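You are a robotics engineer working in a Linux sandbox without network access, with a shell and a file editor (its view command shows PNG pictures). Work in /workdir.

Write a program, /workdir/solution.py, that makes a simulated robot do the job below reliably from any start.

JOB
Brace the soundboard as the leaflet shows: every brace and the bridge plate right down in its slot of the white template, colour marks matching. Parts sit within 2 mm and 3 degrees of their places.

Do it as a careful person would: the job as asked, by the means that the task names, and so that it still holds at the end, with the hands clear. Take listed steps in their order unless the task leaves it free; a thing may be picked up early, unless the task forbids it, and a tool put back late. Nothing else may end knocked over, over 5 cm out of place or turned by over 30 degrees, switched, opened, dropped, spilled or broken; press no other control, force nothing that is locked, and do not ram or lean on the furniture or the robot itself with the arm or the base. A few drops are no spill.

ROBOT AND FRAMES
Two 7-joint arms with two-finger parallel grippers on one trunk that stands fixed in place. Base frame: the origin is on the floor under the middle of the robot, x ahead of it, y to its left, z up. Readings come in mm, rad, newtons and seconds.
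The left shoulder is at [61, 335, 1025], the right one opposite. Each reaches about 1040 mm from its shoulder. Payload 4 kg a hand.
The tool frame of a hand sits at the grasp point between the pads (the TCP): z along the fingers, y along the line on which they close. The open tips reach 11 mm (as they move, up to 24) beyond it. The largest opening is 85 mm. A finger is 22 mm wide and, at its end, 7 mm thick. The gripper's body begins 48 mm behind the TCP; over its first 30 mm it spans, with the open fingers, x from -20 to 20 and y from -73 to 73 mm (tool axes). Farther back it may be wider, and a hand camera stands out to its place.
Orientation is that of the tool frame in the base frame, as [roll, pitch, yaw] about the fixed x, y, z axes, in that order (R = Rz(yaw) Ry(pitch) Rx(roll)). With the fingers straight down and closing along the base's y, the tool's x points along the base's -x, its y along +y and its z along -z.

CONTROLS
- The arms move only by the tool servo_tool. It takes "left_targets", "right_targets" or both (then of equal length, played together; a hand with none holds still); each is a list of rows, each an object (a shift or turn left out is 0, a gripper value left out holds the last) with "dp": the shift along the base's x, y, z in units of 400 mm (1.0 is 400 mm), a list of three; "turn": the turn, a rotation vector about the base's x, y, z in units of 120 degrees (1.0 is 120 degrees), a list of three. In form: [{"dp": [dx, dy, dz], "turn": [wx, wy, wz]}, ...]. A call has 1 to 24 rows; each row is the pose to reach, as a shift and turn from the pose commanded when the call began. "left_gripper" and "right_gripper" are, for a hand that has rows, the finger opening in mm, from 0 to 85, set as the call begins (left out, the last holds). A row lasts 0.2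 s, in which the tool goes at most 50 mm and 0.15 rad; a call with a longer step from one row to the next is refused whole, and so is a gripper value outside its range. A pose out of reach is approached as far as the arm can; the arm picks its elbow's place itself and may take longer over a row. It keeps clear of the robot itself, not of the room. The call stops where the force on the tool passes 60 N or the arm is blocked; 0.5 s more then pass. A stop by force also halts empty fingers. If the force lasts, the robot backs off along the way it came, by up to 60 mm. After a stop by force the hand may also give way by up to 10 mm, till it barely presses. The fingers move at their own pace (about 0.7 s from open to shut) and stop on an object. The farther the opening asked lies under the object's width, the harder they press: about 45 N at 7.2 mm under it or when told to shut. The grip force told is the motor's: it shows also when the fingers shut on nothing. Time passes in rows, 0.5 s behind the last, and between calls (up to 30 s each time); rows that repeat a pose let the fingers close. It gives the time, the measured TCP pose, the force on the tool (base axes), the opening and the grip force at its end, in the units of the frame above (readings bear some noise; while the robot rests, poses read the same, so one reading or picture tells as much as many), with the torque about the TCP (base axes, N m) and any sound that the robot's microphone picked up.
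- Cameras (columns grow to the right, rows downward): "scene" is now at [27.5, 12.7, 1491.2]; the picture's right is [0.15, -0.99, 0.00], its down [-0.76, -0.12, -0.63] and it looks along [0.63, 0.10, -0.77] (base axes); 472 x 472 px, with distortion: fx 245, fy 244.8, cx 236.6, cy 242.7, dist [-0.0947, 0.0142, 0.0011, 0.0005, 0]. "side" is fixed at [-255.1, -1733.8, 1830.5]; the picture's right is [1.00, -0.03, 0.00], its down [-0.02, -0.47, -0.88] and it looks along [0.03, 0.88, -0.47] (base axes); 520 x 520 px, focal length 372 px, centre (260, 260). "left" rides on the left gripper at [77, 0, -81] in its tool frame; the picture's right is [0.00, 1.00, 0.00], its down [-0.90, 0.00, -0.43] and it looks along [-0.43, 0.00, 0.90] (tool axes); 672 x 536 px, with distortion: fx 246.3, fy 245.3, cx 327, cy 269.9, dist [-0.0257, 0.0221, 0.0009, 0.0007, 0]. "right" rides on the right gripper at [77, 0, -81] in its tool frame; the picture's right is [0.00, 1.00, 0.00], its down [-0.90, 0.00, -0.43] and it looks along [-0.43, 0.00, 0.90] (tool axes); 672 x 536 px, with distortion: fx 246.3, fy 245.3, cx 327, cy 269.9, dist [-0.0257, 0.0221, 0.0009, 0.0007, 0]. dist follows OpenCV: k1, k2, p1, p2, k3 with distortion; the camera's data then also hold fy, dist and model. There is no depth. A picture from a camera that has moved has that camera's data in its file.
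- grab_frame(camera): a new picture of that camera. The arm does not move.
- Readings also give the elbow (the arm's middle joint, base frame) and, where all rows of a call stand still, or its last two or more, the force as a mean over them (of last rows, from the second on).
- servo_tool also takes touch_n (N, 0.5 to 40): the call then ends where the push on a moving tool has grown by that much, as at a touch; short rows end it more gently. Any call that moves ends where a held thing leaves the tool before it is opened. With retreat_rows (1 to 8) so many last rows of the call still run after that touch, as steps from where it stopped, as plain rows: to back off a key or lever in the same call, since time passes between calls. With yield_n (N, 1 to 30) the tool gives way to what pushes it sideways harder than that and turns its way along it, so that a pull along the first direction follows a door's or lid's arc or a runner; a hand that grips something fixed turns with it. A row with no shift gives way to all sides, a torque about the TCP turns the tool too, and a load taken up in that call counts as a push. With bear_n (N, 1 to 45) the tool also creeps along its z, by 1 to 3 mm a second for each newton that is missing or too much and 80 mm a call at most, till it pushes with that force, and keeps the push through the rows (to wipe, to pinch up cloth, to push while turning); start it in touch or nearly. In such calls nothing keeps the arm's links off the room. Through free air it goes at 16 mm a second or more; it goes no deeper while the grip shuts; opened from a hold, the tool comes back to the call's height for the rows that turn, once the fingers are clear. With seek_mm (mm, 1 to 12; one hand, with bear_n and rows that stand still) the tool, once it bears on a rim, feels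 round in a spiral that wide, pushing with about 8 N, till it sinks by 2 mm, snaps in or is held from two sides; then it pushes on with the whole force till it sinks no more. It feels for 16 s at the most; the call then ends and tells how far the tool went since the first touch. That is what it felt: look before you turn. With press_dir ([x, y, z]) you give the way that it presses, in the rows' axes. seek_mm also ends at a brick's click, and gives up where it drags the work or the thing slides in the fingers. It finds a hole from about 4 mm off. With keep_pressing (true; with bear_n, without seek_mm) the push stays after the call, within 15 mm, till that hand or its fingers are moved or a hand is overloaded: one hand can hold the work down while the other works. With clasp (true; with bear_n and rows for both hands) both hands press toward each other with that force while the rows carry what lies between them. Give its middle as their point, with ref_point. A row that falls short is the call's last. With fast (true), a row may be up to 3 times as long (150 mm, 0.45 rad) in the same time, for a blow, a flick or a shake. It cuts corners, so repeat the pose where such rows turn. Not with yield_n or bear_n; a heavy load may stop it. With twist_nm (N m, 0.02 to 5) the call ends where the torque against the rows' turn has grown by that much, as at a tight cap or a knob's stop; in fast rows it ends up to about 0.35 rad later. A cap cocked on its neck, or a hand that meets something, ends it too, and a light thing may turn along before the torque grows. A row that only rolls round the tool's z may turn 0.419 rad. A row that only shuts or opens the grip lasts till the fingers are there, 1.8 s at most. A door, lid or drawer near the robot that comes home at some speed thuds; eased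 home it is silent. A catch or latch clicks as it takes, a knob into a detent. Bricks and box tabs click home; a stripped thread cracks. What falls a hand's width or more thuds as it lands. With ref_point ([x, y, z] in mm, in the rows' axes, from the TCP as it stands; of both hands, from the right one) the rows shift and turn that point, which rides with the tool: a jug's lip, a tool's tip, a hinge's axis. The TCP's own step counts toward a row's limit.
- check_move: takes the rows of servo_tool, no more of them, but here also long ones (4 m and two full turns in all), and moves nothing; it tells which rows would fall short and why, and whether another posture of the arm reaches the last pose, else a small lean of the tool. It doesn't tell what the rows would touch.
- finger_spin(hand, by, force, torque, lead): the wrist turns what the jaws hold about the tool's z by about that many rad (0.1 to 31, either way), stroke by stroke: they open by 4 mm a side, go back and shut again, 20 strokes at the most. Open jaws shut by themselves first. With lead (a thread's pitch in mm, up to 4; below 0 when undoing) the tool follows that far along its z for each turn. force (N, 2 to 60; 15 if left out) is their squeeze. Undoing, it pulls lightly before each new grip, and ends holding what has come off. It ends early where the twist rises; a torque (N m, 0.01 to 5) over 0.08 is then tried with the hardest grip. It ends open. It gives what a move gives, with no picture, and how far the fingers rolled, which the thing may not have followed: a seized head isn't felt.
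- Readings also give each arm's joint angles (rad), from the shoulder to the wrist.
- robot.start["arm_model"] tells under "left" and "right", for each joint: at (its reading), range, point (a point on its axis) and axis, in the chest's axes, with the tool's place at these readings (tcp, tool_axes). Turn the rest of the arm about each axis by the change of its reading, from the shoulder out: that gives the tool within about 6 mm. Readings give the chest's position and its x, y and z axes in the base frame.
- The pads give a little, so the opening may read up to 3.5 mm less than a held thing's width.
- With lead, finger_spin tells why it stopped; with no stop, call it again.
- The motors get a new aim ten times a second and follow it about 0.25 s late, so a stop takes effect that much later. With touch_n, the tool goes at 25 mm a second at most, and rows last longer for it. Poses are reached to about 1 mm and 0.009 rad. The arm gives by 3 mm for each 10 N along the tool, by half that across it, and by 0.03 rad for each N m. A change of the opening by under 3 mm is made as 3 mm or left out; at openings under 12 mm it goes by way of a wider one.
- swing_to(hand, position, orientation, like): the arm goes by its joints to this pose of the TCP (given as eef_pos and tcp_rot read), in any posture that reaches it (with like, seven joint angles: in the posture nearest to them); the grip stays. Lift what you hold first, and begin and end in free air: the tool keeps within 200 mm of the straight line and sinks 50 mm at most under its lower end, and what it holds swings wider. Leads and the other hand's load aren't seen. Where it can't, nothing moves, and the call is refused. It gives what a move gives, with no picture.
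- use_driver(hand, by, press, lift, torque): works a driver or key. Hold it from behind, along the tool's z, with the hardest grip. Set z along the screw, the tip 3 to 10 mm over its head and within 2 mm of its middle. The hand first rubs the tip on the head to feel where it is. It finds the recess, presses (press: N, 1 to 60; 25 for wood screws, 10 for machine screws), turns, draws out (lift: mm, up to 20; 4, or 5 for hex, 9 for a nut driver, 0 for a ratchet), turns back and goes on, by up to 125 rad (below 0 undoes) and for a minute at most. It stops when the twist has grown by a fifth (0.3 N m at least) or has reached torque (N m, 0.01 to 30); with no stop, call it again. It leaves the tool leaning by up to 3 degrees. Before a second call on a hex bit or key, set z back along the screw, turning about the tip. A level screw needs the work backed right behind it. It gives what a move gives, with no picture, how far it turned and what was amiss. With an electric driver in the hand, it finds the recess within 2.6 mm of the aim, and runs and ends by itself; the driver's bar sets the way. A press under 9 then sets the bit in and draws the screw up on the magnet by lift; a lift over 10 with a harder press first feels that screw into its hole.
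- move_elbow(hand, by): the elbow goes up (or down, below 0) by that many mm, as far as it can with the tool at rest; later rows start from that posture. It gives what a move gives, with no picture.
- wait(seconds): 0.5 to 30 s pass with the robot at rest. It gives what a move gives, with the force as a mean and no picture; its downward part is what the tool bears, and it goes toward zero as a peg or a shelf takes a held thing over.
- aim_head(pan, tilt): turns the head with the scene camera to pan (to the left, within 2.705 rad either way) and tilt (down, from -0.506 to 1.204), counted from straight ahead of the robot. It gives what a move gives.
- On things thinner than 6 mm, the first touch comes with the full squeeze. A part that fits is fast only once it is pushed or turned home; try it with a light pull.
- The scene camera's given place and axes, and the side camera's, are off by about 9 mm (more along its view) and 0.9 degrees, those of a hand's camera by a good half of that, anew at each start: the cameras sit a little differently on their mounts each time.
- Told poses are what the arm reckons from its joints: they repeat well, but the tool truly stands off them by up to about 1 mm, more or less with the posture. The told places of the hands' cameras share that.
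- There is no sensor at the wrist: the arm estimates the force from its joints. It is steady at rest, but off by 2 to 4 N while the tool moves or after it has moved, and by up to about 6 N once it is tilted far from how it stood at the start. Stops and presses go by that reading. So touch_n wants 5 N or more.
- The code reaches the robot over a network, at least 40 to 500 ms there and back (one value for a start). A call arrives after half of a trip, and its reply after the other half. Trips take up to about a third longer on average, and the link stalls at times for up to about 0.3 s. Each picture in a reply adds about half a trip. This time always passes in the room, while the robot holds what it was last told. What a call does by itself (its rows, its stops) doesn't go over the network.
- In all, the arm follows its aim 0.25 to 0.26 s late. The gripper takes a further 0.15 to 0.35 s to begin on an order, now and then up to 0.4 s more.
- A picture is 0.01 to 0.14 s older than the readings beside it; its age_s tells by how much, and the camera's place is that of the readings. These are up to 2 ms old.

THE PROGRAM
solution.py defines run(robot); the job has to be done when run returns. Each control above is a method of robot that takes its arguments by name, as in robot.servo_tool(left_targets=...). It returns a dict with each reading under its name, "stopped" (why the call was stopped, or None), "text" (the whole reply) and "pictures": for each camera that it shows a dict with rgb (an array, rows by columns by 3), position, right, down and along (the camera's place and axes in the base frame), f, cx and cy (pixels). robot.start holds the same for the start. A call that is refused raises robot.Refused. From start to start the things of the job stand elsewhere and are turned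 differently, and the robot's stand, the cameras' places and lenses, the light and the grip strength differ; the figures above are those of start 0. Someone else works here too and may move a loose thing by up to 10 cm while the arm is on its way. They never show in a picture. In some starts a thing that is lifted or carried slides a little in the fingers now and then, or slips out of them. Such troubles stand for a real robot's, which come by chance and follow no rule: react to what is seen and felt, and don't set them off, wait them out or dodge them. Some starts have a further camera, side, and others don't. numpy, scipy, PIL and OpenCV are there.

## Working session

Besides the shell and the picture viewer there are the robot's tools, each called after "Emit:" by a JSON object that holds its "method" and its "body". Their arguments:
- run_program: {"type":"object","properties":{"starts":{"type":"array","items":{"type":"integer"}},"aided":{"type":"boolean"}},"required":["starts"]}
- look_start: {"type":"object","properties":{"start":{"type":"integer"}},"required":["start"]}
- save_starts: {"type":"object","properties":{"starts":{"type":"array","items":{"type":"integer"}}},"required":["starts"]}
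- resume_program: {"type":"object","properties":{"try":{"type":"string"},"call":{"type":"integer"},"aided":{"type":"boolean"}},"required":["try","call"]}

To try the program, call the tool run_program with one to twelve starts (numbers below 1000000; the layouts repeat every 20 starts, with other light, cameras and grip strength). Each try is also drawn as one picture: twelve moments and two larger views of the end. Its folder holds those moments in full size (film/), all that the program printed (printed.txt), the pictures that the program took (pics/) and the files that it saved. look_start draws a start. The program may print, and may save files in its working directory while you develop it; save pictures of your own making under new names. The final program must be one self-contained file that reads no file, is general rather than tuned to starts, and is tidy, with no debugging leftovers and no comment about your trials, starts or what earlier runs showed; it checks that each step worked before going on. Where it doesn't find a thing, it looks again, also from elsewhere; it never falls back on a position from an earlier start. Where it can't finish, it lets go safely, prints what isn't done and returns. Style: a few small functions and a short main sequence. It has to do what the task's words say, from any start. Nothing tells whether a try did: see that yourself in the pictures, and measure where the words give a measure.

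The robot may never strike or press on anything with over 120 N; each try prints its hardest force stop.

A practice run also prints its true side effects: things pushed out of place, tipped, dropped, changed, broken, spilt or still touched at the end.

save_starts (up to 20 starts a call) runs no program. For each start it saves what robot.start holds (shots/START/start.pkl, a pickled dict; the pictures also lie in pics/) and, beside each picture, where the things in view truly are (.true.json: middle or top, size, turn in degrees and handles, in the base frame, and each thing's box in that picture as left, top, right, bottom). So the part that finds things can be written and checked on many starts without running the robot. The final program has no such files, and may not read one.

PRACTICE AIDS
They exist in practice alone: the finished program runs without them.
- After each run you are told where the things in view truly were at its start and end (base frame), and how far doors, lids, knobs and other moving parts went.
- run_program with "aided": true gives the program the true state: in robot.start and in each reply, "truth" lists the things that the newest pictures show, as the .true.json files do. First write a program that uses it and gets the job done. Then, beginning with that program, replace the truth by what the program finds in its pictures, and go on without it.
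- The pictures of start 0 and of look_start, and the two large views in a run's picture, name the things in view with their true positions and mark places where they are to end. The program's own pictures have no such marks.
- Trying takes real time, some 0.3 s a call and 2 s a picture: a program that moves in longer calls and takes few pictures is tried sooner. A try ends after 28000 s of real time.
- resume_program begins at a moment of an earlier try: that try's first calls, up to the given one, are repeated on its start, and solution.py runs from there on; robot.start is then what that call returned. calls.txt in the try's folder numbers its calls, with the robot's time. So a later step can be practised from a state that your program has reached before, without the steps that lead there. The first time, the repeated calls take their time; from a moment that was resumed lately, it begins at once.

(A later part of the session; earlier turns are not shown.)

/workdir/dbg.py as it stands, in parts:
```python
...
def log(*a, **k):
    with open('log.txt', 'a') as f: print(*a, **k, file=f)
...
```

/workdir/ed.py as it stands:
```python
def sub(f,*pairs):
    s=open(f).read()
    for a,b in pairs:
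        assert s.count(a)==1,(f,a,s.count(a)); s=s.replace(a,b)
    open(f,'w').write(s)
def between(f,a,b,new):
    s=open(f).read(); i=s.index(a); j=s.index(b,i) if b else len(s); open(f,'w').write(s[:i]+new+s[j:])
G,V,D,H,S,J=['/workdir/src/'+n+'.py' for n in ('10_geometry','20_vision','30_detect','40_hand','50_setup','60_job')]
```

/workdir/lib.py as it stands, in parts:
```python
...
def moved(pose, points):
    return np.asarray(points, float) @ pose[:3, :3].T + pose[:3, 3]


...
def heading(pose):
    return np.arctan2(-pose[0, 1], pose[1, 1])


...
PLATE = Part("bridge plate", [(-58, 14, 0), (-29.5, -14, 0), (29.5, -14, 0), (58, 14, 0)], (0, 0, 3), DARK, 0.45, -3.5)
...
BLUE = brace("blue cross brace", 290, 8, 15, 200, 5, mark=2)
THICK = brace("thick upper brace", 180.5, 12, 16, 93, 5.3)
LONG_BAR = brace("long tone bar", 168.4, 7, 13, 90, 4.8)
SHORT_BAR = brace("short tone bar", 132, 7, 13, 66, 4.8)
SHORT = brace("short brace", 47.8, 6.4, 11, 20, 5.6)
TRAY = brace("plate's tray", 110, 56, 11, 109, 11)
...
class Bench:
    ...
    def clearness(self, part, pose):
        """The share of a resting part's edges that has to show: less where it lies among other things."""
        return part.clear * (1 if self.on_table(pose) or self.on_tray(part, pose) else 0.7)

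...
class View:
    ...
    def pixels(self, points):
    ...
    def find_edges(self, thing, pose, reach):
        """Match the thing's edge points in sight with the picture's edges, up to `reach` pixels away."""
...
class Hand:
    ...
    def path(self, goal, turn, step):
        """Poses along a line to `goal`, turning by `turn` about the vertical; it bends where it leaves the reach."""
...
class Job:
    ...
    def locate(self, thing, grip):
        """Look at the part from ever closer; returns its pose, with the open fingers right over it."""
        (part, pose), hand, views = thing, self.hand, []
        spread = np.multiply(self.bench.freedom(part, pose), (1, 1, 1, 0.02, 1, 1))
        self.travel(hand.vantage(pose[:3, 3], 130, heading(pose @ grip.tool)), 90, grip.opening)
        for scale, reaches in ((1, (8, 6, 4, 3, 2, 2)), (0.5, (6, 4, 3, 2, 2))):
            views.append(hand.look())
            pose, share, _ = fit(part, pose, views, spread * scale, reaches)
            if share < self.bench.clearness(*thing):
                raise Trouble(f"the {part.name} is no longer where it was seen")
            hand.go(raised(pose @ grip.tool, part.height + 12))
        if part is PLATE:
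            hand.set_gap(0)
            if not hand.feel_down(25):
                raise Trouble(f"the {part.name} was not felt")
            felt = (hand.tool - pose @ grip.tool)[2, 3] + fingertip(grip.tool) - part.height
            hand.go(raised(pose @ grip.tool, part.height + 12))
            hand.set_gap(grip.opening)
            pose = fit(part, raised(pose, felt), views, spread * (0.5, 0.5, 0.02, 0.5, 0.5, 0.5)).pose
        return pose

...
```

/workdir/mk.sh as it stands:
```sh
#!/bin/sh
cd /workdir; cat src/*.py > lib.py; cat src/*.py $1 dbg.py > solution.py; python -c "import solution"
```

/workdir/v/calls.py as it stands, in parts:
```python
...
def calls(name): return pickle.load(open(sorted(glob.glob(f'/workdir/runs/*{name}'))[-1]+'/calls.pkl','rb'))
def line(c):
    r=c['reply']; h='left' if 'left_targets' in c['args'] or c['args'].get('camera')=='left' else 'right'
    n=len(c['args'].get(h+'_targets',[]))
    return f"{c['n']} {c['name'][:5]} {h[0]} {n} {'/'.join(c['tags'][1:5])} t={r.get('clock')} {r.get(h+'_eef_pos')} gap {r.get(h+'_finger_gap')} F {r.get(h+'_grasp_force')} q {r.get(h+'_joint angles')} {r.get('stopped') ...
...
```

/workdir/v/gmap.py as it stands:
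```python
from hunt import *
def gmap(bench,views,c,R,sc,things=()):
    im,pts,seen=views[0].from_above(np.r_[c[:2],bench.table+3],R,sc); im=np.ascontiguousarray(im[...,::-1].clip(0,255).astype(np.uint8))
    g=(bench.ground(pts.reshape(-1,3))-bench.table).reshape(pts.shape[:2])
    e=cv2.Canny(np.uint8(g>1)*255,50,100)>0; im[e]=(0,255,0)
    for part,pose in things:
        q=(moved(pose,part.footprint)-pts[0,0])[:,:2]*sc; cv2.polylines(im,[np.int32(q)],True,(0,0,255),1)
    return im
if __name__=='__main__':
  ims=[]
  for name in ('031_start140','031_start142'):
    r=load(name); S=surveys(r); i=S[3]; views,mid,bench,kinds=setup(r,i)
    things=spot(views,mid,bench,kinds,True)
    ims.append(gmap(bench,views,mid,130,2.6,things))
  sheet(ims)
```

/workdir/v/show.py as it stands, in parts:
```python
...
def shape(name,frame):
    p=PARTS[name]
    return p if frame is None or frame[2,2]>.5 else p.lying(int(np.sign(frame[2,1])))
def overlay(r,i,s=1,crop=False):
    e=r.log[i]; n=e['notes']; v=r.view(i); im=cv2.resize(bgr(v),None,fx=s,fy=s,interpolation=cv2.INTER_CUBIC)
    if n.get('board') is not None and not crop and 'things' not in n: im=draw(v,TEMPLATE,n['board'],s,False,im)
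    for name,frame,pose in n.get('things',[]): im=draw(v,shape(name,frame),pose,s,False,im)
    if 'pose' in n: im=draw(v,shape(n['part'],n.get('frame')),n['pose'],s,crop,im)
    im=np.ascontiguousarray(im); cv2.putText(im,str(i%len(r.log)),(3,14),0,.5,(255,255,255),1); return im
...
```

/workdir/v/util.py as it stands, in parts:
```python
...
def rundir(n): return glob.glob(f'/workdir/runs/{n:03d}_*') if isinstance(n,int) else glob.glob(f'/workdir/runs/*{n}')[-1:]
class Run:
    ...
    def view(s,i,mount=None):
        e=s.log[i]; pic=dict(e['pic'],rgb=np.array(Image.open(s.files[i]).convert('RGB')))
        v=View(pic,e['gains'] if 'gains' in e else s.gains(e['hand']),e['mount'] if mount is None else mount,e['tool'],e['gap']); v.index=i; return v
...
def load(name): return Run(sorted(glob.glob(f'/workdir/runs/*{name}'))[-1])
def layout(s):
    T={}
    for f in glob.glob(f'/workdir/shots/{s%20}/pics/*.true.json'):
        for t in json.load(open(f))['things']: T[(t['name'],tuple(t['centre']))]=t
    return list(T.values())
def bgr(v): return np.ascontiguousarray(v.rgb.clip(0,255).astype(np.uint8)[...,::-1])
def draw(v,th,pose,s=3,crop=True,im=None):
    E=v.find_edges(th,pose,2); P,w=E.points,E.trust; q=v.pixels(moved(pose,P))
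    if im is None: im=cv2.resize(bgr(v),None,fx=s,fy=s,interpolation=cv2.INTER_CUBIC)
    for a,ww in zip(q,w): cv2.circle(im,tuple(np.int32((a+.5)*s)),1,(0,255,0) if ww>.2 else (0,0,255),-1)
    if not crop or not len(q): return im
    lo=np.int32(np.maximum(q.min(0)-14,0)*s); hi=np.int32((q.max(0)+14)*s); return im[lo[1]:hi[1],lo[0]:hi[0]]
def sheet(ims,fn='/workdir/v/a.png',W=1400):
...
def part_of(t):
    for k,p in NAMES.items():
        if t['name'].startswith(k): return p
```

```bash
cd /workdir/v; cat > thick.py <<'E'
from hunt import *
ims=[]
for name in ('032_start152','032_start157','032_start158','032_start148'):
    r=load(name); i=[k for k,e in enumerate(r.log) if e['notes'].get('share',1)<.52 and e['tags'][0]=='locate'][0]
    v=r.view(i); n=r.log[i]['notes']; sh=shape(n['part'],n['frame']); E=v.find_edges(sh,n['pose'],3)
    m=((E.pixels-v.pixels(moved(n['pose'],E.points)))*E.normals).sum(1)
    print(name,i,r.log[i]['gains'],'x',E.points[E.across,0].round(),'\n',m[E.across],'\n',E.trust[E.across],np.median(m[~E.across]))
    for x in (-1,1):
        q=v.pixels(moved(n['pose'],(x*90,0,4))).astype(int); im=cv2.resize(bgr(v),None,fx=5,fy=5,interpolation=cv2.INTER_CUBIC); im=draw(v,sh,n['pose'],5,False,im)
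        ims.append(im[max(q[1]-30,0)*5:(q[1]+30)*5,max(q[0]-35,0)*5:(q[0]+35)*5])
sheet(ims)
E
python thick.py
```

```text
032_start152 35 [0.92 0.89 0.87] x [-90. -90. -90. -90. -90. -90.  90.  90.  90.  90.  90.  90.] 
 [-0.23 -0.15 -0.1  -0.1  -0.06 -0.16 -1.47 -1.42 -1.4  -1.36 -1.34 -1.42] 
 [1. 1. 1. 1. 1. 1. 1. 1. 1. 1. 1. 1.] -0.0397142668585023
032_start157 35 [0.97 0.97 1.01] x [-90. -90. -90. -90. -90. -90.  90.  90.  90.  90.  90.  90.] 
 [-0.13  0.02  0.04 -0.03  0.02 -0.04 -1.21 -1.18 -1.17 -1.19 -1.24 -1.32] 
 [1. 1. 1. 1. 1. 1. 1. 1. 1. 1. 1. 1.] 0.07318371292489212
032_start158 44 [1.1  1.04 1.  ] x [-90. -90. -90. -90. -90. -90.  90.  90.  90.  90.  90.  90.] 
 [-0.22 -0.01 -0.02  0.03  0.   -0.07 -1.48 -1.34 -1.34 -1.37 -1.33 -1.44] 
 [1. 1. 1. 1. 1. 1. 1. 1. 1. 1. 1. 1.] 0.05216578633658174
032_start148 44 [0.91 0.9  0.89] x [-90. -90. -90. -90. -90. -90.  90.  90.  90.  90.  90.  90.] 
 [-0.03  0.1   0.11  0.13  0.08 -0.14 -1.21 -1.1  -1.08 -1.05 -1.07 -1.14] 
 [1. 1. 1. 1. 1. 1. 1. 1. 1. 1. 1. 1.] 0.2116359104040802
```

View /workdir/v/a.png

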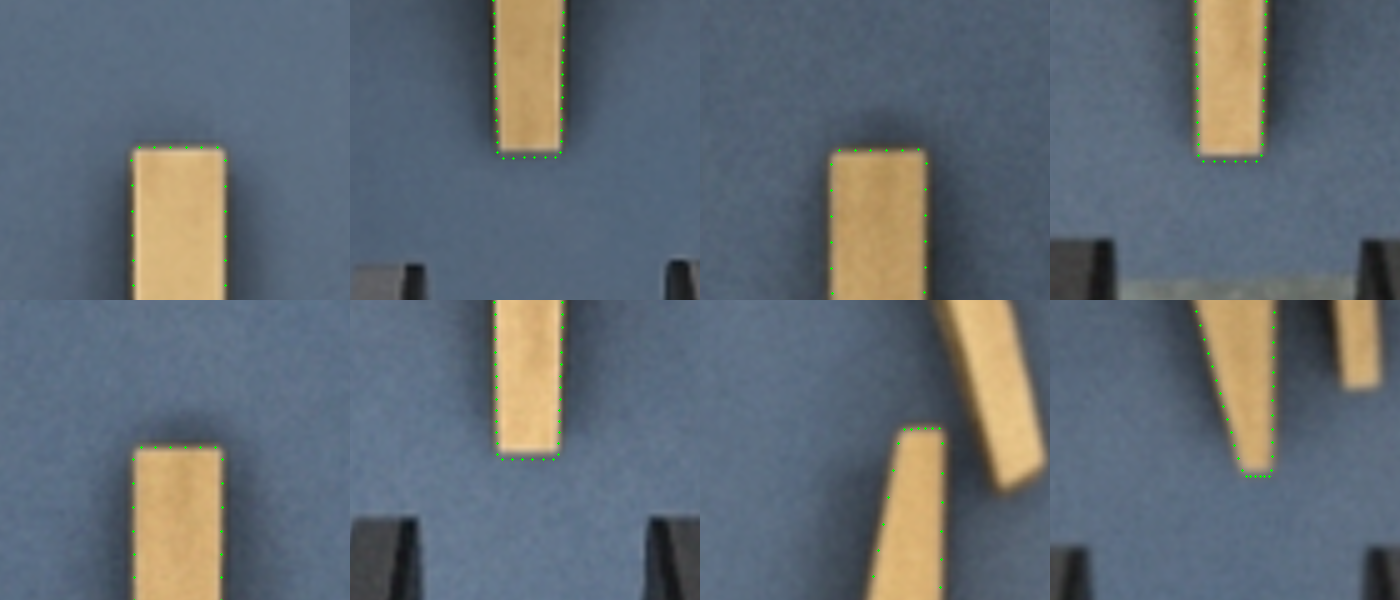

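```bash
cd /workdir/v; cat > lens.py <<'E'
from hunt import *
import collections
print({t['name']:t.get('size') for t in layout(0) if part_of(t)})
D=collections.defaultdict(list)
for d in rundir(32)+rundir(31):
    r=Run(d)
    for i,e in enumerate(r.log):
        n=e['notes']
        if e['tags'][0]!='locate' or r.log[i-1]['tags'][0]=='locate' and r.log[i-1]['notes'].get('share',0)>.55 or 'pose' not in n or n['pose'][2,3]>743 or n['frame'][2,2]<.5: continue
        sh=shape(n['part'],n['frame'])
        if sh is PLATE: continue
        v=r.view(i); E=v.find_edges(sh,n['pose'],4); q=v.pixels(moved(n['pose'],E.points))
        m=((E.pixels-q)*E.normals).sum(1); out=[]
        for s in(-1,1):
            k=E.across&E.outline&(E.points[:,0]*s>sh.length/2-1)&(E.trust>.5)
            if k.sum()<4: break
            sc=((v.pixels(moved(n['pose'],E.points[k]+(s,0,0)))-q[k])*E.normals[k]).sum(1); out.append(np.median(m[k]/sc))
        else: D[sh.name].append((sum(out),np.median(m[~E.across]),n['share'],n['pose'][2,3]))
for k,a in D.items():
    a=np.array(a); print(k,PARTS[k].length,len(a),'dlen',np.percentile(a[:,0],(5,25,50,75,95)),'side px',np.median(a[:,1]).round(2),'min share',np.sort(a[:,2])[:4],'z',np.median(a[:,3]).round(2))
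E
python lens.py
```

```text
{'red-marked cross brace': [290.0, 8.0, 15.0], 'blue-marked cross brace': [290.0, 8.0, 15.0], 'thick upper brace': [180.0, 12.0, 16.0], 'long tone bar': [168.0, 7.0, 13.0], 'short tone bar': [132.0, 7.0, 13.0], 'short brace': [48.0, 6.0, 11.0], 'rosewood bridge plate': [28.0, 116.0, 3.0]}
thick upper brace 180.5 33 dlen [-1.81 -1.58 -1.33 -0.81 -0.12] side px 0.05 min share [0.5 0.5 0.5 0.5] z 740.76
long tone bar 168.4 25 dlen [-2.7  -1.13 -0.19  0.32  8.77] side px 0.07 min share [0.96 1.   1.   1.  ] z 740.15
short tone bar 132.0 24 dlen [-0.7  -0.29  0.04  0.25  0.57] side px 0.13 min share [1. 1. 1. 1.] z 740.48
short brace 47.8 174 dlen [-1.44 -0.93 -0.64 -0.08  1.47] side px 0.1 min share [0.57 0.75 0.75 0.92] z 740.35
```

```bash
cd /workdir; python - <<'E'
from ed import *
sub(G,('"thick upper brace", 180.5,','"thick upper brace", 179.4,'),('"long tone bar", 168.4,','"long tone bar", 168.1,'),('"short brace", 47.8,','"short brace", 47.5,'))
sub(J,("if share < self.bench.clearness(*thing):","if share < 0.8 * self.bench.clearness(*thing):"))
E
./mk.sh sab_wall.py
echo 141; grep -n -B6 -A9 "long tone bar is not" runs/032_start141/log.txt | cut -c1-200 | grep -v "down\|felt\|held" | head -32; echo 152; grep -n -B12 -A16 "board is not" runs/032_start152/log.txt | cut -c1-200;  echo 153; grep -n -B14 -A8 "short brace is not" runs/032_start153/log.txt | cut -c1-200
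```

```text
141
54-survey left [340.62 299.31 739.25] []
55-survey right [ 380.03 -125.02  739.25] []
56-survey right [ 481.88 -252.19  739.25] 3
57-survey left [481.88 447.81 739.25] 5
58-survey left [489.2  441.18 739.25] [('long to~', 430, 318, 739)]
59-survey left [425.55 362.69 739.25] [('long to', 431, 322, 747)]
60:  see 1.00 [-0.93 -0.04  0.54  0.   -1.35 -1.96]  see 1.00 [0.14 0.28 0.68 0.   4.86 1.2 ]TROUBLE the long tone bar is not between the fingers
61-survey left [439.21 344.36 739.25] []
62-survey left [463.51  91.49 739.25] []
63-survey left [497.15 453.71 739.25] []
64-survey right [ 463.2  -249.19  739.25] []
65-survey left [358.98 320.89 739.25] [('long to', 433, 320, 740)]
66-survey left [429.38 364.79 739.25] [('long to', 432, 320, 742)]
67:  see 1.00 [ -2.05   0.27   4.56   0.01 -12.83  -0.64]  see 1.00 [ 0.18  0.61  0.56 -0.01  6.03  0.2 ]TROUBLE the long tone bar is not between the fingers
68-survey left [429.32 313.   739.25] []
69-survey left [476.54  59.27 739.25] []
70-survey left [485.27 420.22 739.25] []
71-survey right [ 469.86 -274.34  739.25] []
72-survey left [346.33 323.84 739.25] [('long to', 434, 321, 740)]
73-survey left [430.73 365.89 739.25] [('long to', 430, 321, 743)]
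74:  see 1.00 [-0.81 -0.9   4.47  0.   -7.45 -0.85]  see 1.00 [ 0.3  -0.27  0.55  0.    5.28  0.11]TROUBLE the long tone bar is not between the fingers
75-survey left [423.86 342.48 739.25] [('long to~', 432, 331, 740)]
76-survey left [428.85 375.3  739.25] [('long to~', 432, 330, 741)]
77-  see 0.83 [ 0.57  0.34 -0.41 -0.    0.2  -0.41]  see 0.83 [-0.43  0.62 -0.28  0.    0.34 -0.69]
78-  long tone bar left grip 0.75 z 740.4 gap 12.8 F 25 [ 0.13 -0.35 -0.79]
79-  over
80-  laid out
81-  see 1.00 [ 0.9   0.26 -0.11  0.    0.02  1.17]  see 1.00 [ 0.06  0.01  0.13 -0.   -0.15  0.46]
82-  long tone bar right grip 1.00 z 739.3 gap 6.8 F 42 [0.04 0.49 1.08]
83-TROUBLE SABOTAGE
152
99-survey left [674.02 296.88 739.89] [('short b', 660, 254, 767)]
100-  see 1.00 [  0.44  -0.02  -1.91  -0.   -16.87  -0.24]  see 0.53 [-0.01 -0.05 -0.46 -0.    1.02  3.35]
101-  short brace left grip 0.30 z 764.8 gap 6.3 F 39 [ 0.04 -0.    2.65]
102-  laid out
103-  see 1.00 [-0.26 -0.62 -0.05  0.   -0.04  0.14]  see 1.00 [-0.37 -0.62 -0.06  0.   -0.07 -6.61]
104-  short brace left grip 1.00 z 739.8 gap 6.3 F 38 [-0.21 -0.17 -0.34]
105-  held 1.00 [ 0.36  0.01 -2.66 -0.04 -0.71  0.06]
106-   down [-0.56 -0.09  0.03 -0.43  1.75  2.89]
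107-  felt -0.86
108-  see 1.00 [ 0.65  0.35 -0.16  0.    0.15 -2.84]  see 1.00 [ 0.09  0.35  0.24 -0.    0.16  2.66]
109-  short brace left grip 1.00 z 740.1 gap 6.3 F 38 [0.53 0.96 1.32]
110-  held 1.00 [-0.74 -0.01 -0.81  0.05 -0.78  0.1 ]
111:TROUBLE the board is not to be seen
112-survey left [520.23  90.76 739.89] [('short b', 529, 95, 767)]
113-survey left [484.95 103.53 739.89] [('short b', 530, 96, 764)]
114-  drag [ -0.21  -1.77  -0.02   2.58 -66.11  -2.77]
115-  felt -0.32
116-  see 1.00 [-0.15  0.11 -0.19 -0.    0.05 -0.75]  see 0.98 [-0.25  0.26 -0.16 -0.    0.06  1.01]TROUBLE the short brace is not between the fingers
117-survey right [ 563.56 -114.24  739.89] [('short b', 584, -133, 740)]
118-survey right [ 580.69 -177.93  739.89] [('short b', 584, -133, 741)]
119-  see 1.00 [-0.14  0.43 -0.19 -0.    0.05  0.32]  see 0.92 [-0.13  0.03 -0.17  0.    0.06 -0.71]TROUBLE the short brace is not between the fingers
120-survey right [ 580.85 -126.92  739.89] [('short b', 583, -133, 740)]
121-survey right [ 579.8  -177.89  739.89] [('short b', 584, -133, 741)]
122-  see 1.00 [-0.14  0.39 -0.15 -0.    0.04  6.06]  see 0.88 [-0.12  0.12 -0.17  0.    0.06  0.03]TROUBLE the short brace is not between the fingers
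123-survey right [ 581.61 -150.44  739.89] [('short b', 583, -133, 740)]
124-survey right [ 578.96 -177.87  739.89] [('short b', 583, -134, 741)]
125-  see 1.00 [-0.97 -0.57 -0.11 -0.    0.04  3.96]  see 0.85 [ 0.01 -0.51  0.03 -0.    0.05  2.3 ]TROUBLE the short brace is not between the fingers
126-survey right [ 579.52 -112.24  739.89] [('short b', 582, -134, 740)]
127-survey right [ 578.52 -178.64  739.89] [('short b', 583, -134, 741)]
153
33-  short tone bar left grip 1.00 z 740.5 gap 6.6 F 20 [0.53 0.13 1.57]
34-  held 0.85 [ 0.08  0.03 -0.3  -0.18 -2.69 -0.2 ]
35-   down [ 0.06  0.27  0.91  1.64  0.02 -0.87]
36-  felt -0.77
37-  see 1.00 [ 0.25  0.04 -0.02  0.    0.02 -6.91]  see 1.00 [ 0.06  0.09  0.08  0.    0.06 -2.03]
38-  short brace left grip 1.00 z 740.5 gap 6.2 F 20 [-0.01  0.84 -0.21]
39-TROUBLE SABOTAGE
40-survey left [446.57 332.9  739.96] [('short b', 453, 366, 740)]
41-survey left [462.9  410.13 739.96] [('short b', 453, 366, 741)]
42-  see 1.00 [-0.    0.38 -0.1   0.    0.03 -1.54]  see 0.90 [ 0.02 -0.01 -0.01  0.    0.06 -0.26]
43-  short brace left grip 1.00 z 740.3 gap 6.2 F 20 [0.37 0.18 6.19]
44-TROUBLE SABOTAGE
45-survey left [503.63 347.01 739.96] [('short b', 474, 351, 740)]
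46-survey left [487.69 393.38 739.96] [('short b', 474, 351, 741)]
47:  see 1.00 [ 0.13 -0.28  0.12 -0.    0.01  0.57]  see 1.00 [-0.04  0.05  0.08 -0.   -0.    2.63]TROUBLE the short brace is not between the fingers
48-survey left [461.85 347.54 739.96] [('short b~', 450, 417, 741), ('short b', 474, 351, 740), ('short b~', 714, 222, 740)]
49-survey left [457.32 460.84 739.96] [('short b', 475, 351, 740), ('short b~', 450, 416, 741)]
50-  see 1.00 [ 0.2   0.02 -0.08  0.    0.04  0.67]  see 1.00 [ 0.01  0.13 -0.02  0.    0.13 -2.18]
51-  short brace left grip 0.91 z 740.6 gap 10.9 F 13 [ 0.29  0.42 -5.47]
52-  over
53-  laid out
54-  see 1.00 [ 1.84  0.26 -0.14  0.    0.04 -2.57]TROUBLE the right arm stopped: it fell short
55-survey right [ 280.76 -266.72  739.96] [('short b', 245, -258, 740)]
```

```bash
cd /workdir/v; cat calls.py; python - <<'E'
from calls import *
from hunt import *
r=load('032_start153'); C=pickle.load(open(r.d+'/calls.pkl','rb'))
k=[i for i,c in enumerate(C) if 'let_go' in c['tags']]
k=[i for i in k if 'let_go' not in C[i-1]['tags']]
print(k)
for i in range(k[-10]-7,k[-10]+1): print(line(C[i]))
print(C[k[-10]-1]['reply']['text'][:900])
for i in range(k[-9]-5,k[-9]+1): print(line(C[i]))
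print(C[k[-9]-1]['reply']['text'][:400])
E
```

```text
from util import *
def calls(name): return pickle.load(open(sorted(glob.glob(f'/workdir/runs/*{name}'))[-1]+'/calls.pkl','rb'))
def line(c):
    r=c['reply']; h='left' if 'left_targets' in c['args'] or c['args'].get('camera')=='left' else 'right'
    n=len(c['args'].get(h+'_targets',[]))
    return f"{c['n']} {c['name'][:5]} {h[0]} {n} {'/'.join(c['tags'][1:5])} t={r.get('clock')} {r.get(h+'_eef_pos')} gap {r.get(h+'_finger_gap')} F {r.get(h+'_grasp_force')} q {r.get(h+'_joint angles')} {r.get('stopped')}"
if __name__=='__main__':
    C=calls(sys.argv[1])
    for c in C[int(sys.argv[2]):int(sys.argv[3]) if len(sys.argv)>3 else None]: print(line(c))
[147, 320, 364, 407, 473, 490, 507, 524, 541, 558, 575, 593, 610, 627]
467 servo r 1 play/go/lay_out/work_on t=829.1 [421.3, -107.5, 797.6] gap 17.9 F 0.1 q [1.077, 0.738, 0.787, 1.937, -0.737, 0.777, 0.134] None
468 servo r 2 play/go/travel/travel t=830.9 [421.1, -107.7, 857.9] gap 17.9 F 0.0 q [1.148, 0.637, 0.894, 1.887, -0.616, 0.916, 0.04] None
469 servo r 20 play/go/travel/travel t=835.9 [314.8, -230.9, 867.7] gap 17.9 F 0.0 q [0.579, 0.223, 0.258, 2.314, -0.108, 0.616, 2.436] None
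470 servo r 4 play/go/travel/travel t=837.6 [293.2, -255.2, 870.4] gap 17.9 F 0.0 q [0.442, 0.161, 0.152, 2.388, -0.04, 0.597, 2.955] None
471 wait r 0 pick/insert/work_on/<lambda> t=839.0 [293.4, -255.0, 870.4] gap 17.9 F 0.1 q [0.443, 0.161, 0.152, 2.386, -0.038, 0.599, 2.95] None
472 grab_ r 0 pick/insert/work_on/<lambda> t=None None gap None F None q None None
473 servo r 3 play/go/locate/pick t=841.8 [263.4, -257.8, 819.8] gap 17.9 F 0.0 q [0.143, 0.304, -0.246, 2.532, 0.25, 0.328, 2.595] None
474 wait r 0 rest/let_go/persist/fit_part t=843.2 [263.8, -257.6, 820.0] gap 17.9 F 0.1 q [0.143, 0.302, -0.246, 2.531, 0.246, 0.326, 2.601] None
clock: 841.8
left_eef_pos: [399.1, 559.8, 1009.2]
left_tcp_rot: [-3.136, -0.002, -1.574]
left_contact_force: [-1.1, 0.3, 0.6]
left_wrist_torque: [-0.07, -0.26, 0.03]
left_finger_gap: 30.4
left_grasp_force: 0.1
left_joint angles: [-1.382, 0.552, -1.23, 1.63, 0.531, 1.339, 1.648]
left_elbow: [91.2, 543.1, 1386.0]
right_eef_pos: [263.4, -257.8, 819.8]
right_tcp_rot: [-3.134, -0.002, -3.074]
right_contact_force: [-0.3, -0.6, 0.4]
right_wrist_torque: [0.24, 0.01, 0.0]
right_finger_gap: 17.9
right_grasp_force: 0.0
right_joint angles: [0.143, 0.304, -0.246, 2.532, 0.25, 0.328, 2.595]
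right_elbow: [184.0, -318.1, 1427.1]
right hand out of reach, approached as far as the arm can: row 2 (row 2: joint 4 at its end (1 is at the shoulder); short by 4.0 mm and 0.0 rad)
right joints allow a turn about the tool's z of: [5.934, -2.094]
chest position: [0.0, 0.1, 1025.0]
chest axes: [[1.0, 0.0, 0.0], [0.0
486 servo r 8 play/go/travel/park t=865.2 [399.9, -559.9, 1009.8] gap 0.0 F 16.2 q [-0.508, 0.278, 0.127, 1.651, -0.045, 1.215, 2.22] None
487 servo r 6 play/go/travel/travel t=868.1 [278.0, -370.4, 899.1] gap 0.0 F 16.5 q [-0.251, 0.035, -0.052, 2.389, -0.01, 0.714, 1.782] None
488 wait r 0 survey/search/find/work_on t=869.5 [278.0, -370.4, 899.1] gap 0.0 F 15.9 q [-0.251, 0.035, -0.052, 2.389, -0.009, 0.716, 1.782] None
489 grab_ r 0 survey/search/find/work_on t=None None gap None F None q None None
490 servo r 3 play/go/travel/travel t=872.3 [209.4, -370.7, 898.8] gap 0.0 F 16.2 q [-0.674, -0.129, -0.335, 2.531, -0.072, 0.738, 1.967] None
491 wait r 0 rest/let_go/persist/fit_part t=873.8 [209.5, -370.7, 898.9] gap 0.0 F 16.0 q [-0.672, -0.129, -0.335, 2.531, -0.072, 0.738, 1.967] None
clock: 872.3
left_eef_pos: [399.0, 559.8, 1009.3]
left_tcp_rot: [-3.136, 0.0, -1.574]
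left_contact_force: [-0.6, 0.1, -0.8]
left_wrist_torque: [-0.1, -0.07, 0.0]
left_finger_gap: 30.4
left_grasp_force: 0.0
left_joint angles: [-1.382, 0.552, -1.23, 1.63, 0.531, 1.337, 1.648]
left_elbow: [91.0, 543.1, 1386.1]
right_eef_pos: [209.4, -370.7, 898.8]
right_tcp_rot: [-3.14, -0.007, 1.574]
right_contact_f
```

```bash
cd /workdir; ls -d runs/*start13 runs/*start33 runs/*start133 runs/*start153 runs/*start53 runs/*start73 runs/*start113 2>/dev/null; for d in runs/*start133 runs/*start33; do echo $d; cat $d/printed.txt | tail -3|cut -c1-200; done; cd v; python - <<'E'
from util import *
for s in range(20):
    T=[(part_of(t),np.array(t['centre'])) for t in layout(s) if part_of(t)]
    d=[min(np.linalg.norm(np.r_[c[:2],1077]-(61,335*k,1025)) for k in(1,-1)) for p,c in T]; j=np.argmin(d); print(s,T[j][0].name,T[j][1],round(d[j]),end=' | ')
import collections
print()
for d in sorted(glob.glob('/workdir/runs/02[5-9]*')+glob.glob('/workdir/runs/03*')):
    if not os.path.exists(d+'/calls.pkl'): continue
    for c in pickle.load(open(d+'/calls.pkl','rb')):
        t=c['reply'].get('text','')
        if 'out of reach' in t: print(d[-12:],c['n'],'/'.join(c['tags'][1:5]),t[t.index('out of reach')+48:].split('\n')[0][:110])
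E
```

```text
runs/003_start13
runs/006_start33
runs/026_start133
runs/027_start133
runs/032_start153
runs/026_start133
the bridge plate is not between the fingers
the bridge plate is not between the fingers
Stopped, as the bridge plate was not found. Not in place: bridge plate, red cross brace, blue cross brace, thick upper brace, long tone bar, short tone bar, short brace, short brace, short brace, shor
runs/027_start133
SABOTAGE
SABOTAGE
runs/006_start33
right [ 5.66  1.95  4.11 -6.86  0.43  3.95] [  400.75   132.73   766.9      0.       0.   -1570.38]
left [ 2.23  2.99 13.06  2.97 -1.26  4.26] [  400.74   131.79   766.46    -0.      -0.   -1572.64]
0 short brace [ 459. -300.  745.] 403 | 1 short brace [ 379. -324.  745.] 322 | 2 short brace [ 333. -431.  745.] 293 | 3 short brace [ 323. -301.  745.] 269 | 4 short brace [ 464. -321.  745.] 407 | 5 short brace [ 329. -254.  745.] 285 | 6 short brace [ 470. -391.  745.] 416 | 7 short brace [ 397. -358.  745.] 341 | 8 short tone bar [423. 367. 747.] 367 | 9 short brace [ 349. -344.  745.] 293 | 10 short brace [ 443. -310.  745.] 386 | 11 short brace [ 401. -288.  745.] 347 | 12 short brace [ 431. -290.  745.] 376 | 13 short brace [ 245. -258.  745.] 206 | 14 short brace [ 476. -316.  745.] 419 | 15 long tone bar [325. 317. 747.] 270 | 16 short brace [ 380. -351.  745.] 324 | 17 short brace [ 384. -357.  745.] 328 | 18 short brace [ 408. -424.  745.] 362 | 19 short brace [ 398. -365.  745.] 342 | 
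026_start124 204 play/go/travel/travel row 14 (row 14: joint 7 at its end (1 is at the shoulder); short by 3.0 mm and 0.07 rad)
026_start124 231 play/go/locate/pick row 3 (row 3: joint 6, 7 at its end (1 is at the shoulder); short by 30.0 mm and 0.017 rad)
026_start124 256 play/go/locate/pick row 3 (row 3: joint 6, 7 at its end (1 is at the shoulder); short by 11.0 mm and 0.017 rad)
026_start124 281 play/go/locate/pick row 3 (row 3: joint 6, 7 at its end (1 is at the shoulder); short by 11.0 mm and 0.017 rad)
026_start124 306 play/go/locate/pick row 3 (row 3: joint 7 at its end (1 is at the shoulder); short by 20.0 mm and 0.017 rad)
026_start124 331 play/go/locate/pick row 3 (row 3: joint 6, 7 at its end (1 is at the shoulder); short by 20.0 mm and 0.017 rad)
026_start124 356 play/go/locate/pick row 2 (row 2: joint 6, 7 at its end (1 is at the shoulder); short by 5.0 mm and 0.0 rad)
026_start124 380 play/go/locate/pick row 2 (row 2: joint 6, 7 at its end (1 is at the shoulder); short by 10.0 mm and 0.0 rad)
026_start124 404 play/go/locate/pick row 3 (row 3: joint 7 at its end (1 is at the shoulder); short by 30.0 mm and 0.017 rad)
026_start124 428 play/go/locate/pick row 3 (row 3: joint 7 at its end (1 is at the shoulder); short by 20.0 mm and 0.017 rad)
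026_start124 453 play/go/locate/pick row 3 (row 3: joint 6, 7 at its end (1 is at the shoulder); short by 29.0 mm and 0.0 rad)
026_start124 478 play/go/locate/pick row 3 (row 3: joint 6, 7 at its end (1 is at the shoulder); short by 30.0 mm and 0.017 rad)
026_start124 481 play/go/travel/park row 1 (row 1: joint 6, 7 at its end (1 is at the shoulder); short by 11.0 mm and 0.0 rad)
026_start126 359 play/slide/insert/work_on row 10 (row 10: joint 6 at its end (1 is at the shoulder); short by 2.0 mm and 0.07 rad)
026_start126 708 play/go/travel/park row 3 (row 3: joint 4 at its end (1 is at the shoulder); short by 10.0 mm and 0.0 rad)
027_start121 49 play/go/travel/calibrate row 9 (row 9: joint 1 at its end (1 is at the shoulder); short by 14.0 mm and 0.14 rad)
027_start121 66 play/go/travel/calibrate row 7 (row 7: joint 1 at its end (1 is at the shoulder); short by 14.0 mm and 0.14 rad)
027_start121 83 play/go/travel/calibrate row 7 (row 7: joint 1 at its end (1 is at the shoulder); short by 10.0 mm and 0.14 rad)
027_start121 100 play/go/travel/calibrate row 6 (row 6: joint 1 at its end (1 is at the shoulder); short by 12.0 mm and 0.14 rad)
027_start138 213 play/slide/let_go/persist row 3 (row 3: joint 6 at its end (1 is at the shoulder); short by 14.0 mm and 0.0 rad)
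027_start138 215 play/slide/let_go/persist row 2 (row 2: joint 6 at its end (1 is at the shoulder); short by 14.0 mm and 0.017 rad)
027_start138 217 play/slide/let_go/persist row 1 (row 1: joint 6 at its end (1 is at the shoulder); short by 8.0 mm and 0.0 rad)
027_start138 219 play/slide/let_go/persist row 2 (row 2: joint 6 at its end (1 is at the shoulder); short by 14.0 mm and 0.017 rad)
027_start138 221 play/slide/let_go/persist row 1 (row 1: joint 6 at its end (1 is at the shoulder); short by 8.0 mm and 0.0 rad)
027_start138 223 play/slide/let_go/persist row 1 (row 1: joint 6 at its end (1 is at the shoulder); short by 9.0 mm and 0.0 rad)
031_start143 633 play/slide/insert/work_on row 9 (row 9: joint 6 at its end (1 is at the shoulder); short by 1.0 mm and 0.052 rad)
031_start144 452 play/go/travel/park row 3 (row 3: joint 4 at its end (1 is at the shoulder); short by 10.0 mm and 0.0 rad)
031_start166 154 play/slide/insert/work_on row 7 (row 7: joint 4 at its end (1 is at the shoulder); short by 2.0 mm and 0.105 rad)
032_start145 529 play/slide/insert/work_on row 9 (row 9: joint 4 at its end (1 is at the shoulder); short by 1.0 mm and 0.087 rad)
032_start152 691 play/slide/insert/work_on row 4 (row 4: joint 4 at its end (1 is at the shoulder); short by 2.0 mm and 0.105 rad)
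032_start153 473 play/go/locate/pick row 2 (row 2: joint 4 at its end (1 is at the shoulder); short by 4.0 mm and 0.0 rad)
032_start153 490 play/go/travel/travel row 3 (row 3: joint 4 at its end (1 is at the shoulder); short by 31.0 mm and 0.0 rad)
032_start153 507 play/go/travel/travel row 3 (row 3: joint 4 at its end (1 is at the shoulder); short by 29.0 mm and 0.0 rad)
032_start153 524 play/go/travel/travel row 3 (row 3: joint 4 at its end (1 is at the shoulder); short by 25.0 mm and 0.0 rad)
032_start153 541 play/go/travel/travel row 3 (row 3: joint 4 at its end (1 is at the shoulder); short by 27.0 mm and 0.0 rad)
032_start153 558 play/go/travel/travel row 3 (row 3: joint 4 at its end (1 is at the shoulder); short by 25.0 mm and 0.0 rad)
032_start153 575 play/go/travel/travel row 3 (row 3: joint 4 at its end (1 is at the shoulder); short by 23.0 mm and 0.0 rad)
032_start153 593 play/go/travel/travel row 3 (row 3: joint 4 at its end (1 is at the shoulder); short by 31.0 mm and 0.0 rad)
032_start153 610 play/go/travel/travel row 3 (row 3: joint 4 at its end (1 is at the shoulder); short by 27.0 mm and 0.0 rad)
032_start153 627 play/go/travel/travel row 3 (row 3: joint 4 at its end (1 is at the shoulder); short by 27.0 mm and 0.0 rad)
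```

```bash
cd /workdir/v; python - <<'E'
from calls import *
S=pickle.load(open('/workdir/shots/0/start.pkl','rb'))
for h in('right','left'):
    m=S['arm_model'][h]; print(h, m.keys() if isinstance(m,dict) else type(m))
    for j in m['joints']: print(j)
    print(m['tcp'])
for n,k in (('032_start152',691),('032_start145',529),('031_start166',154),('031_start143',633)):
    C=calls(n)
    for c in C[k-5:k+2]:
        if c['name']=='servo_tool': print(line(c), c['reply'].get('left_tcp_rot' if 'left_targets' in c['args'] else 'right_tcp_rot'))
    print()
E
grep -c . ../runs/027_start133/log.txt; tail -3 ../runs/027_start133/printed.txt; grep -n "short brace" ../runs/027_start133/log.txt | cut -c1-100
```

```text
right dict_keys(['at', 'range', 'point', 'axis', 'slides', 'tcp', 'tool_axes'])
18
SABOTAGE
SABOTAGETraceback (most recent call last):
  File "<stdin>", line 5, in <module>
KeyError: 'joints'
```

```bash
cd /workdir/v; python - <<'E'
from calls import *
S=pickle.load(open('/workdir/shots/0/start.pkl','rb'))
for h in('right','left'):
    m=S['arm_model'][h]
    print(h,m['range'])
m=S['arm_model']['right']
for k in m: print(k,m[k])
for n,k in (('032_start152',691),('032_start145',529),('031_start166',154),('031_start143',633)):
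    C=calls(n)
    for c in C[k-5:k+2]:
        if c['name']=='servo_tool': print(line(c), c['reply'].get('left_tcp_rot' if 'left_targets' in c['args'] else 'right_tcp_rot'))
    print()
E
```

```text
right [[-3.05433, 3.05433], [-2.19911, 2.19911], [-3.05433, 3.05433], [0.03491, 2.53073], [-3.05433, 3.05433], [-2.04204, 2.04204], [-3.05433, 3.05433]]
left [[-3.05433, 3.05433], [-2.19911, 2.19911], [-3.05433, 3.05433], [0.03491, 2.53073], [-3.05433, 3.05433], [-2.04204, 2.04204], [-3.05433, 3.05433]]
at [0.8135, 0.36949, -0.00873, 1.31912, 0.00384, 1.45281, 2.31902]
range [[-3.05433, 3.05433], [-2.19911, 2.19911], [-3.05433, 3.05433], [0.03491, 2.53073], [-3.05433, 3.05433], [-2.04204, 2.04204], [-3.05433, 3.05433]]
point [[60.0, -330.0, -128.4], [63.9, -333.7, 0.0], [120.7, -282.9, 196.2], [168.2, -223.3, 392.4], [304.5, -67.4, 367.9], [376.0, 9.8, 355.5], [376.0, 9.9, 188.0]]
axis [[0.0, 0.0, 1.0], [-0.7266, 0.687, 0.0], [-0.2481, -0.2624, -0.9325], [-0.7322, 0.6811, 0.0032], [-0.6761, -0.7274, 0.1174], [-0.7325, 0.6807, -0.0007], [-0.0007, 0.0002, 1.0]]
slides [False, False, False, False, False, False, False]
tcp [376.1, 9.8, 46.0]
tool_axes [[-1.0, 0.0005, -0.0007], [0.0005, 1.0, -0.0002], [0.0007, -0.0002, -1.0]]
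689 servo l 2 play/go/travel/travel t=1016.1 [550.0, -137.9, 814.9] gap 6.3 F 38.0 q [0.604, 1.166, -0.421, 0.688, 0.305, 1.353, 1.709] None [3.14, -0.089, -2.56]
690 servo l 1 play/go/travel/travel t=1017.1 [557.2, -124.5, 815.5] gap 6.3 F 38.0 q [0.578, 1.155, -0.422, 0.714, 0.307, 1.34, 1.733] None [3.141, -0.089, -2.569]
691 servo l 9 play/slide/insert/work_on t=1018.7 [556.3, -123.8, 816.4] gap 6.3 F 38.2 q [0.717, 1.429, -0.325, 0.038, 0.283, 1.857, 1.845] None [2.976, -0.087, -2.576]
692 servo l 1 play/set_gap/insert/work_on t=1020.2 [556.3, -123.6, 816.3] gap 20.0 F 0.0 q [0.717, 1.429, -0.325, 0.04, 0.283, 1.857, 1.845] None [2.976, -0.087, -2.576]
693 servo l 3 play/slide/insert/work_on t=1021.9 [557.9, -125.0, 840.4] gap 20.0 F 0.0 q [0.595, 1.124, -0.367, 0.682, 0.246, 1.386, 1.761] None [-3.138, -0.091, -2.573]

526 servo r 2 play/go/travel/travel t=821.2 [356.0, -311.6, 813.8] gap 6.4 F 28.1 q [-0.04, 0.421, -0.129, 2.302, 0.134, 0.429, 2.426] None [-3.137, -0.002, 2.627]
527 servo r 5 play/go/travel/travel t=823.0 [384.3, -125.3, 813.2] gap 6.4 F 28.8 q [0.576, 0.534, 0.021, 2.035, -0.019, 0.576, 1.669] None [-3.138, 0.0, 2.21]
528 servo r 1 play/go/travel/travel t=823.8 [384.5, -125.7, 813.5] gap 6.4 F 28.0 q [0.572, 0.532, 0.021, 2.039, -0.019, 0.572, 1.67] None [3.141, 0.0, 2.21]
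529 servo r 9 play/slide/insert/work_on t=826.5 [384.6, -126.0, 818.1] gap 6.4 F 28.2 q [0.134, 0.534, -0.49, 2.529, -0.431, -0.426, 2.15] None [2.627, -0.002, 2.208]
530 servo r 1 play/set_gap/insert/work_on t=827.8 [384.6, -126.0, 818.0] gap 20.0 F 0.2 q [0.134, 0.534, -0.489, 2.529, -0.429, -0.426, 2.149] None [2.627, -0.002, 2.208]
531 servo r 8 play/slide/insert/work_on t=830.1 [385.1, -125.6, 838.5] gap 20.0 F 0.0 q [0.918, 0.503, 0.492, 2.035, -0.368, 0.682, 2.016] None [3.135, 0.002, 2.204]

152 servo r 2 play/go/travel/travel t=266.3 [590.6, -198.9, 813.6] gap 8.0 F 30.4 q [0.019, 0.845, -0.401, 1.429, 0.37, 0.946, 2.69] None [-3.14, -0.004, -3.077]
153 servo r 13 play/go/travel/travel t=269.7 [615.5, -14.6, 812.6] gap 8.0 F 31.0 q [0.548, 0.997, 0.087, 1.005, -0.086, 1.145, 0.937] None [-3.136, -0.003, 1.402]
154 servo r 10 play/slide/insert/work_on t=272.1 [615.6, -15.4, 818.6] gap 8.0 F 30.6 q [0.412, 1.435, -0.01, 0.061, -0.218, 1.958, 0.932] None [-2.76, -0.004, 1.396]
155 servo r 1 play/set_gap/insert/work_on t=273.6 [615.7, -15.3, 818.8] gap 22.0 F 0.1 q [0.412, 1.435, -0.01, 0.061, -0.218, 1.958, 0.932] None [-2.762, -0.004, 1.396]
156 servo r 6 play/slide/insert/work_on t=275.8 [615.6, -14.2, 839.3] gap 22.0 F 0.0 q [0.583, 0.969, 0.173, 0.977, -0.155, 1.21, 0.97] None [-3.138, 0.0, 1.401]

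631 servo r 2 play/go/travel/travel t=969.0 [422.5, -319.2, 816.1] gap 6.5 F 33.8 q [0.183, 0.497, 0.206, 2.108, -0.182, 0.552, 0.183] None [3.138, 0.0, 0.03]
632 servo r 14 play/go/travel/travel t=972.4 [506.0, 19.9, 815.6] gap 6.5 F 34.3 q [0.513, 0.857, -0.288, 1.353, 0.271, 0.97, 1.042] None [3.138, 0.005, 1.902]
633 servo r 10 play/slide/insert/work_on t=974.9 [503.9, 19.1, 824.0] gap 6.5 F 34.1 q [0.569, 1.379, -0.192, 0.271, 0.019, 2.046, 1.251] None [-2.567, 0.002, 1.907]
634 servo r 1 play/set_gap/insert/work_on t=976.1 [504.3, 19.1, 824.6] gap 20.9 F 0.0 q [0.567, 1.379, -0.192, 0.269, 0.019, 2.047, 1.251] None [-2.567, 0.002, 1.906]
635 servo r 9 play/slide/insert/work_on t=978.6 [505.8, 19.7, 840.8] gap 20.9 F 0.0 q [0.576, 0.806, -0.162, 1.337, 0.138, 1.007, 1.143] None [3.139, 0.0, 1.906]
```

```bash
cd /workdir/v; cat > nb.py <<'E'
from calls import *
from gmap import *
ims=[]
for name,ks in (('032_start152',(0,1)),('032_start153',(0,)),('032_start148',(0,1)),('032_start154',(0,)),('032_start141',(0,))):
    C=calls(name); r=load(name)
    K=[i for i,c in enumerate(C) if 'let_go' in c['tags'] and C[i-1]['name']=='grab_frame' and C[i-1]['tags'][0] in('look','pick') and 'locate' not in C[i-1]['tags'] and 'pick' in C[i-1]['tags']]
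    for k in ks:
        i=K[k]; print(name)
        for c in C[i-4:i-1]:
            h='left' if 'left_targets' in C[i-3]['args'] else 'right'; y=c['reply']
            print('  ',c['n'],c['tags'][1],y[h+'_eef_pos'],y[h+'_tcp_rot'],y[h+'_finger_gap'],y[h+'_contact_force'],y['stopped'])
        j=[a for a,e in enumerate(r.log) if e['call']==i][0]; n=r.log[j-1]['notes']; print('   part',n['pose'][:3,3],round(np.degrees(heading(n['pose']))),n['frame'][2,2])
        if k==0: ims+=[cv2.resize(overlay(r,j-1)[170:470,190:470],None,fx=1.2,fy=1.2),cv2.resize(bgr(r.view(j))[170:470,190:470],None,fx=1.2,fy=1.2)]
sheet(ims)
E
python nb.py
```

```text
032_start152
   884 play [584.5, -133.8, 774.0] [3.136, 0.005, 0.051] 11.8 [-0.2, 1.3, 0.2] None
   885 play [584.5, -133.9, 774.8] [3.136, 0.004, 0.051] 0.0 [0.5, 0.7, 2.8] None
   886 insert [584.5, -133.9, 774.8] [3.136, 0.004, 0.051] 0.0 [0.9, 0.7, 3.2] None
   part [ 585.16 -133.33  740.88] -177 1.0
032_start152
   916 play [584.9, -133.8, 773.4] [-3.14, 0.0, 0.045] 11.8 [-0.5, -0.2, 0.5] None
   917 play [585.0, -133.9, 774.7] [-3.14, -0.002, 0.045] 0.0 [0.5, 0.8, 3.8] None
   918 insert [585.0, -133.9, 774.7] [-3.14, -0.002, 0.045] 0.0 [0.5, 0.8, 3.8] None
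   part [ 584.73 -133.75  741.03] -177 1.0
032_start153
   404 play [476.2, 356.5, 771.2] [-3.135, -0.796, -1.792] 55.0 [1.3, -3.5, 10.5] None
   405 play [476.1, 360.2, 769.0] [-3.138, -0.791, -1.786] 42.1 [1.0, -0.2, 6.4] None
   406 lay_out [476.1, 360.3, 769.0] [-3.138, -0.79, -1.787] 42.1 [1.1, -0.1, 6.3] None
   part [473.97 351.19 741.4 ] 168 1.0
032_start148
   879 play [503.2, -234.3, 775.9] [3.138, -0.162, -0.803] 17.9 [0.2, -1.2, -1.5] None
   880 play [503.1, -234.1, 776.1] [3.138, -0.162, -0.803] 0.0 [0.4, -1.6, -1.7] None
   881 insert [503.1, -234.2, 776.1] [3.138, -0.162, -0.803] 0.0 [0.4, -1.7, -1.7] None
   part [ 500.78 -231.35  741.29] -46 1.0
032_start148
   911 play [501.8, -232.3, 776.0] [3.14, -0.173, -0.806] 17.9 [1.1, -2.1, -1.0] None
   912 play [501.8, -232.3, 775.8] [3.14, -0.173, -0.806] 0.0 [1.2, -1.7, -0.8] None
   913 insert [501.8, -232.2, 775.9] [3.141, -0.173, -0.806] 0.0 [1.1, -1.7, -0.8] None
   part [ 500.08 -231.18  741.11] -46 1.0
032_start154
   551 play [507.7, -275.7, 767.9] [-3.14, 0.002, 0.038] 17.9 [0.3, -0.2, -1.4] None
   552 play [507.7, -276.0, 767.7] [3.141, 0.002, 0.038] 10.8 [0.5, -0.9, -1.4] None
   553 insert [507.7, -276.0, 767.7] [3.141, 0.002, 0.038] 10.8 [0.6, -0.9, -1.4] None
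   part [ 508.68 -275.55  741.35] -178 1.0
032_start141
   527 play [424.1, 323.2, 774.1] [-3.136, 0.0, 3.016] 18.8 [0.2, 0.2, 0.2] None
   528 play [425.1, 323.9, 776.7] [-3.14, 0.002, 3.016] 0.0 [1.3, 0.6, 7.9] None
   529 lay_out [425.1, 323.9, 776.7] [-3.138, 0.002, 3.016] 0.0 [1.1, 0.7, 8.7] None
   part [430.68 322.65 748.11] -7 1.0
```

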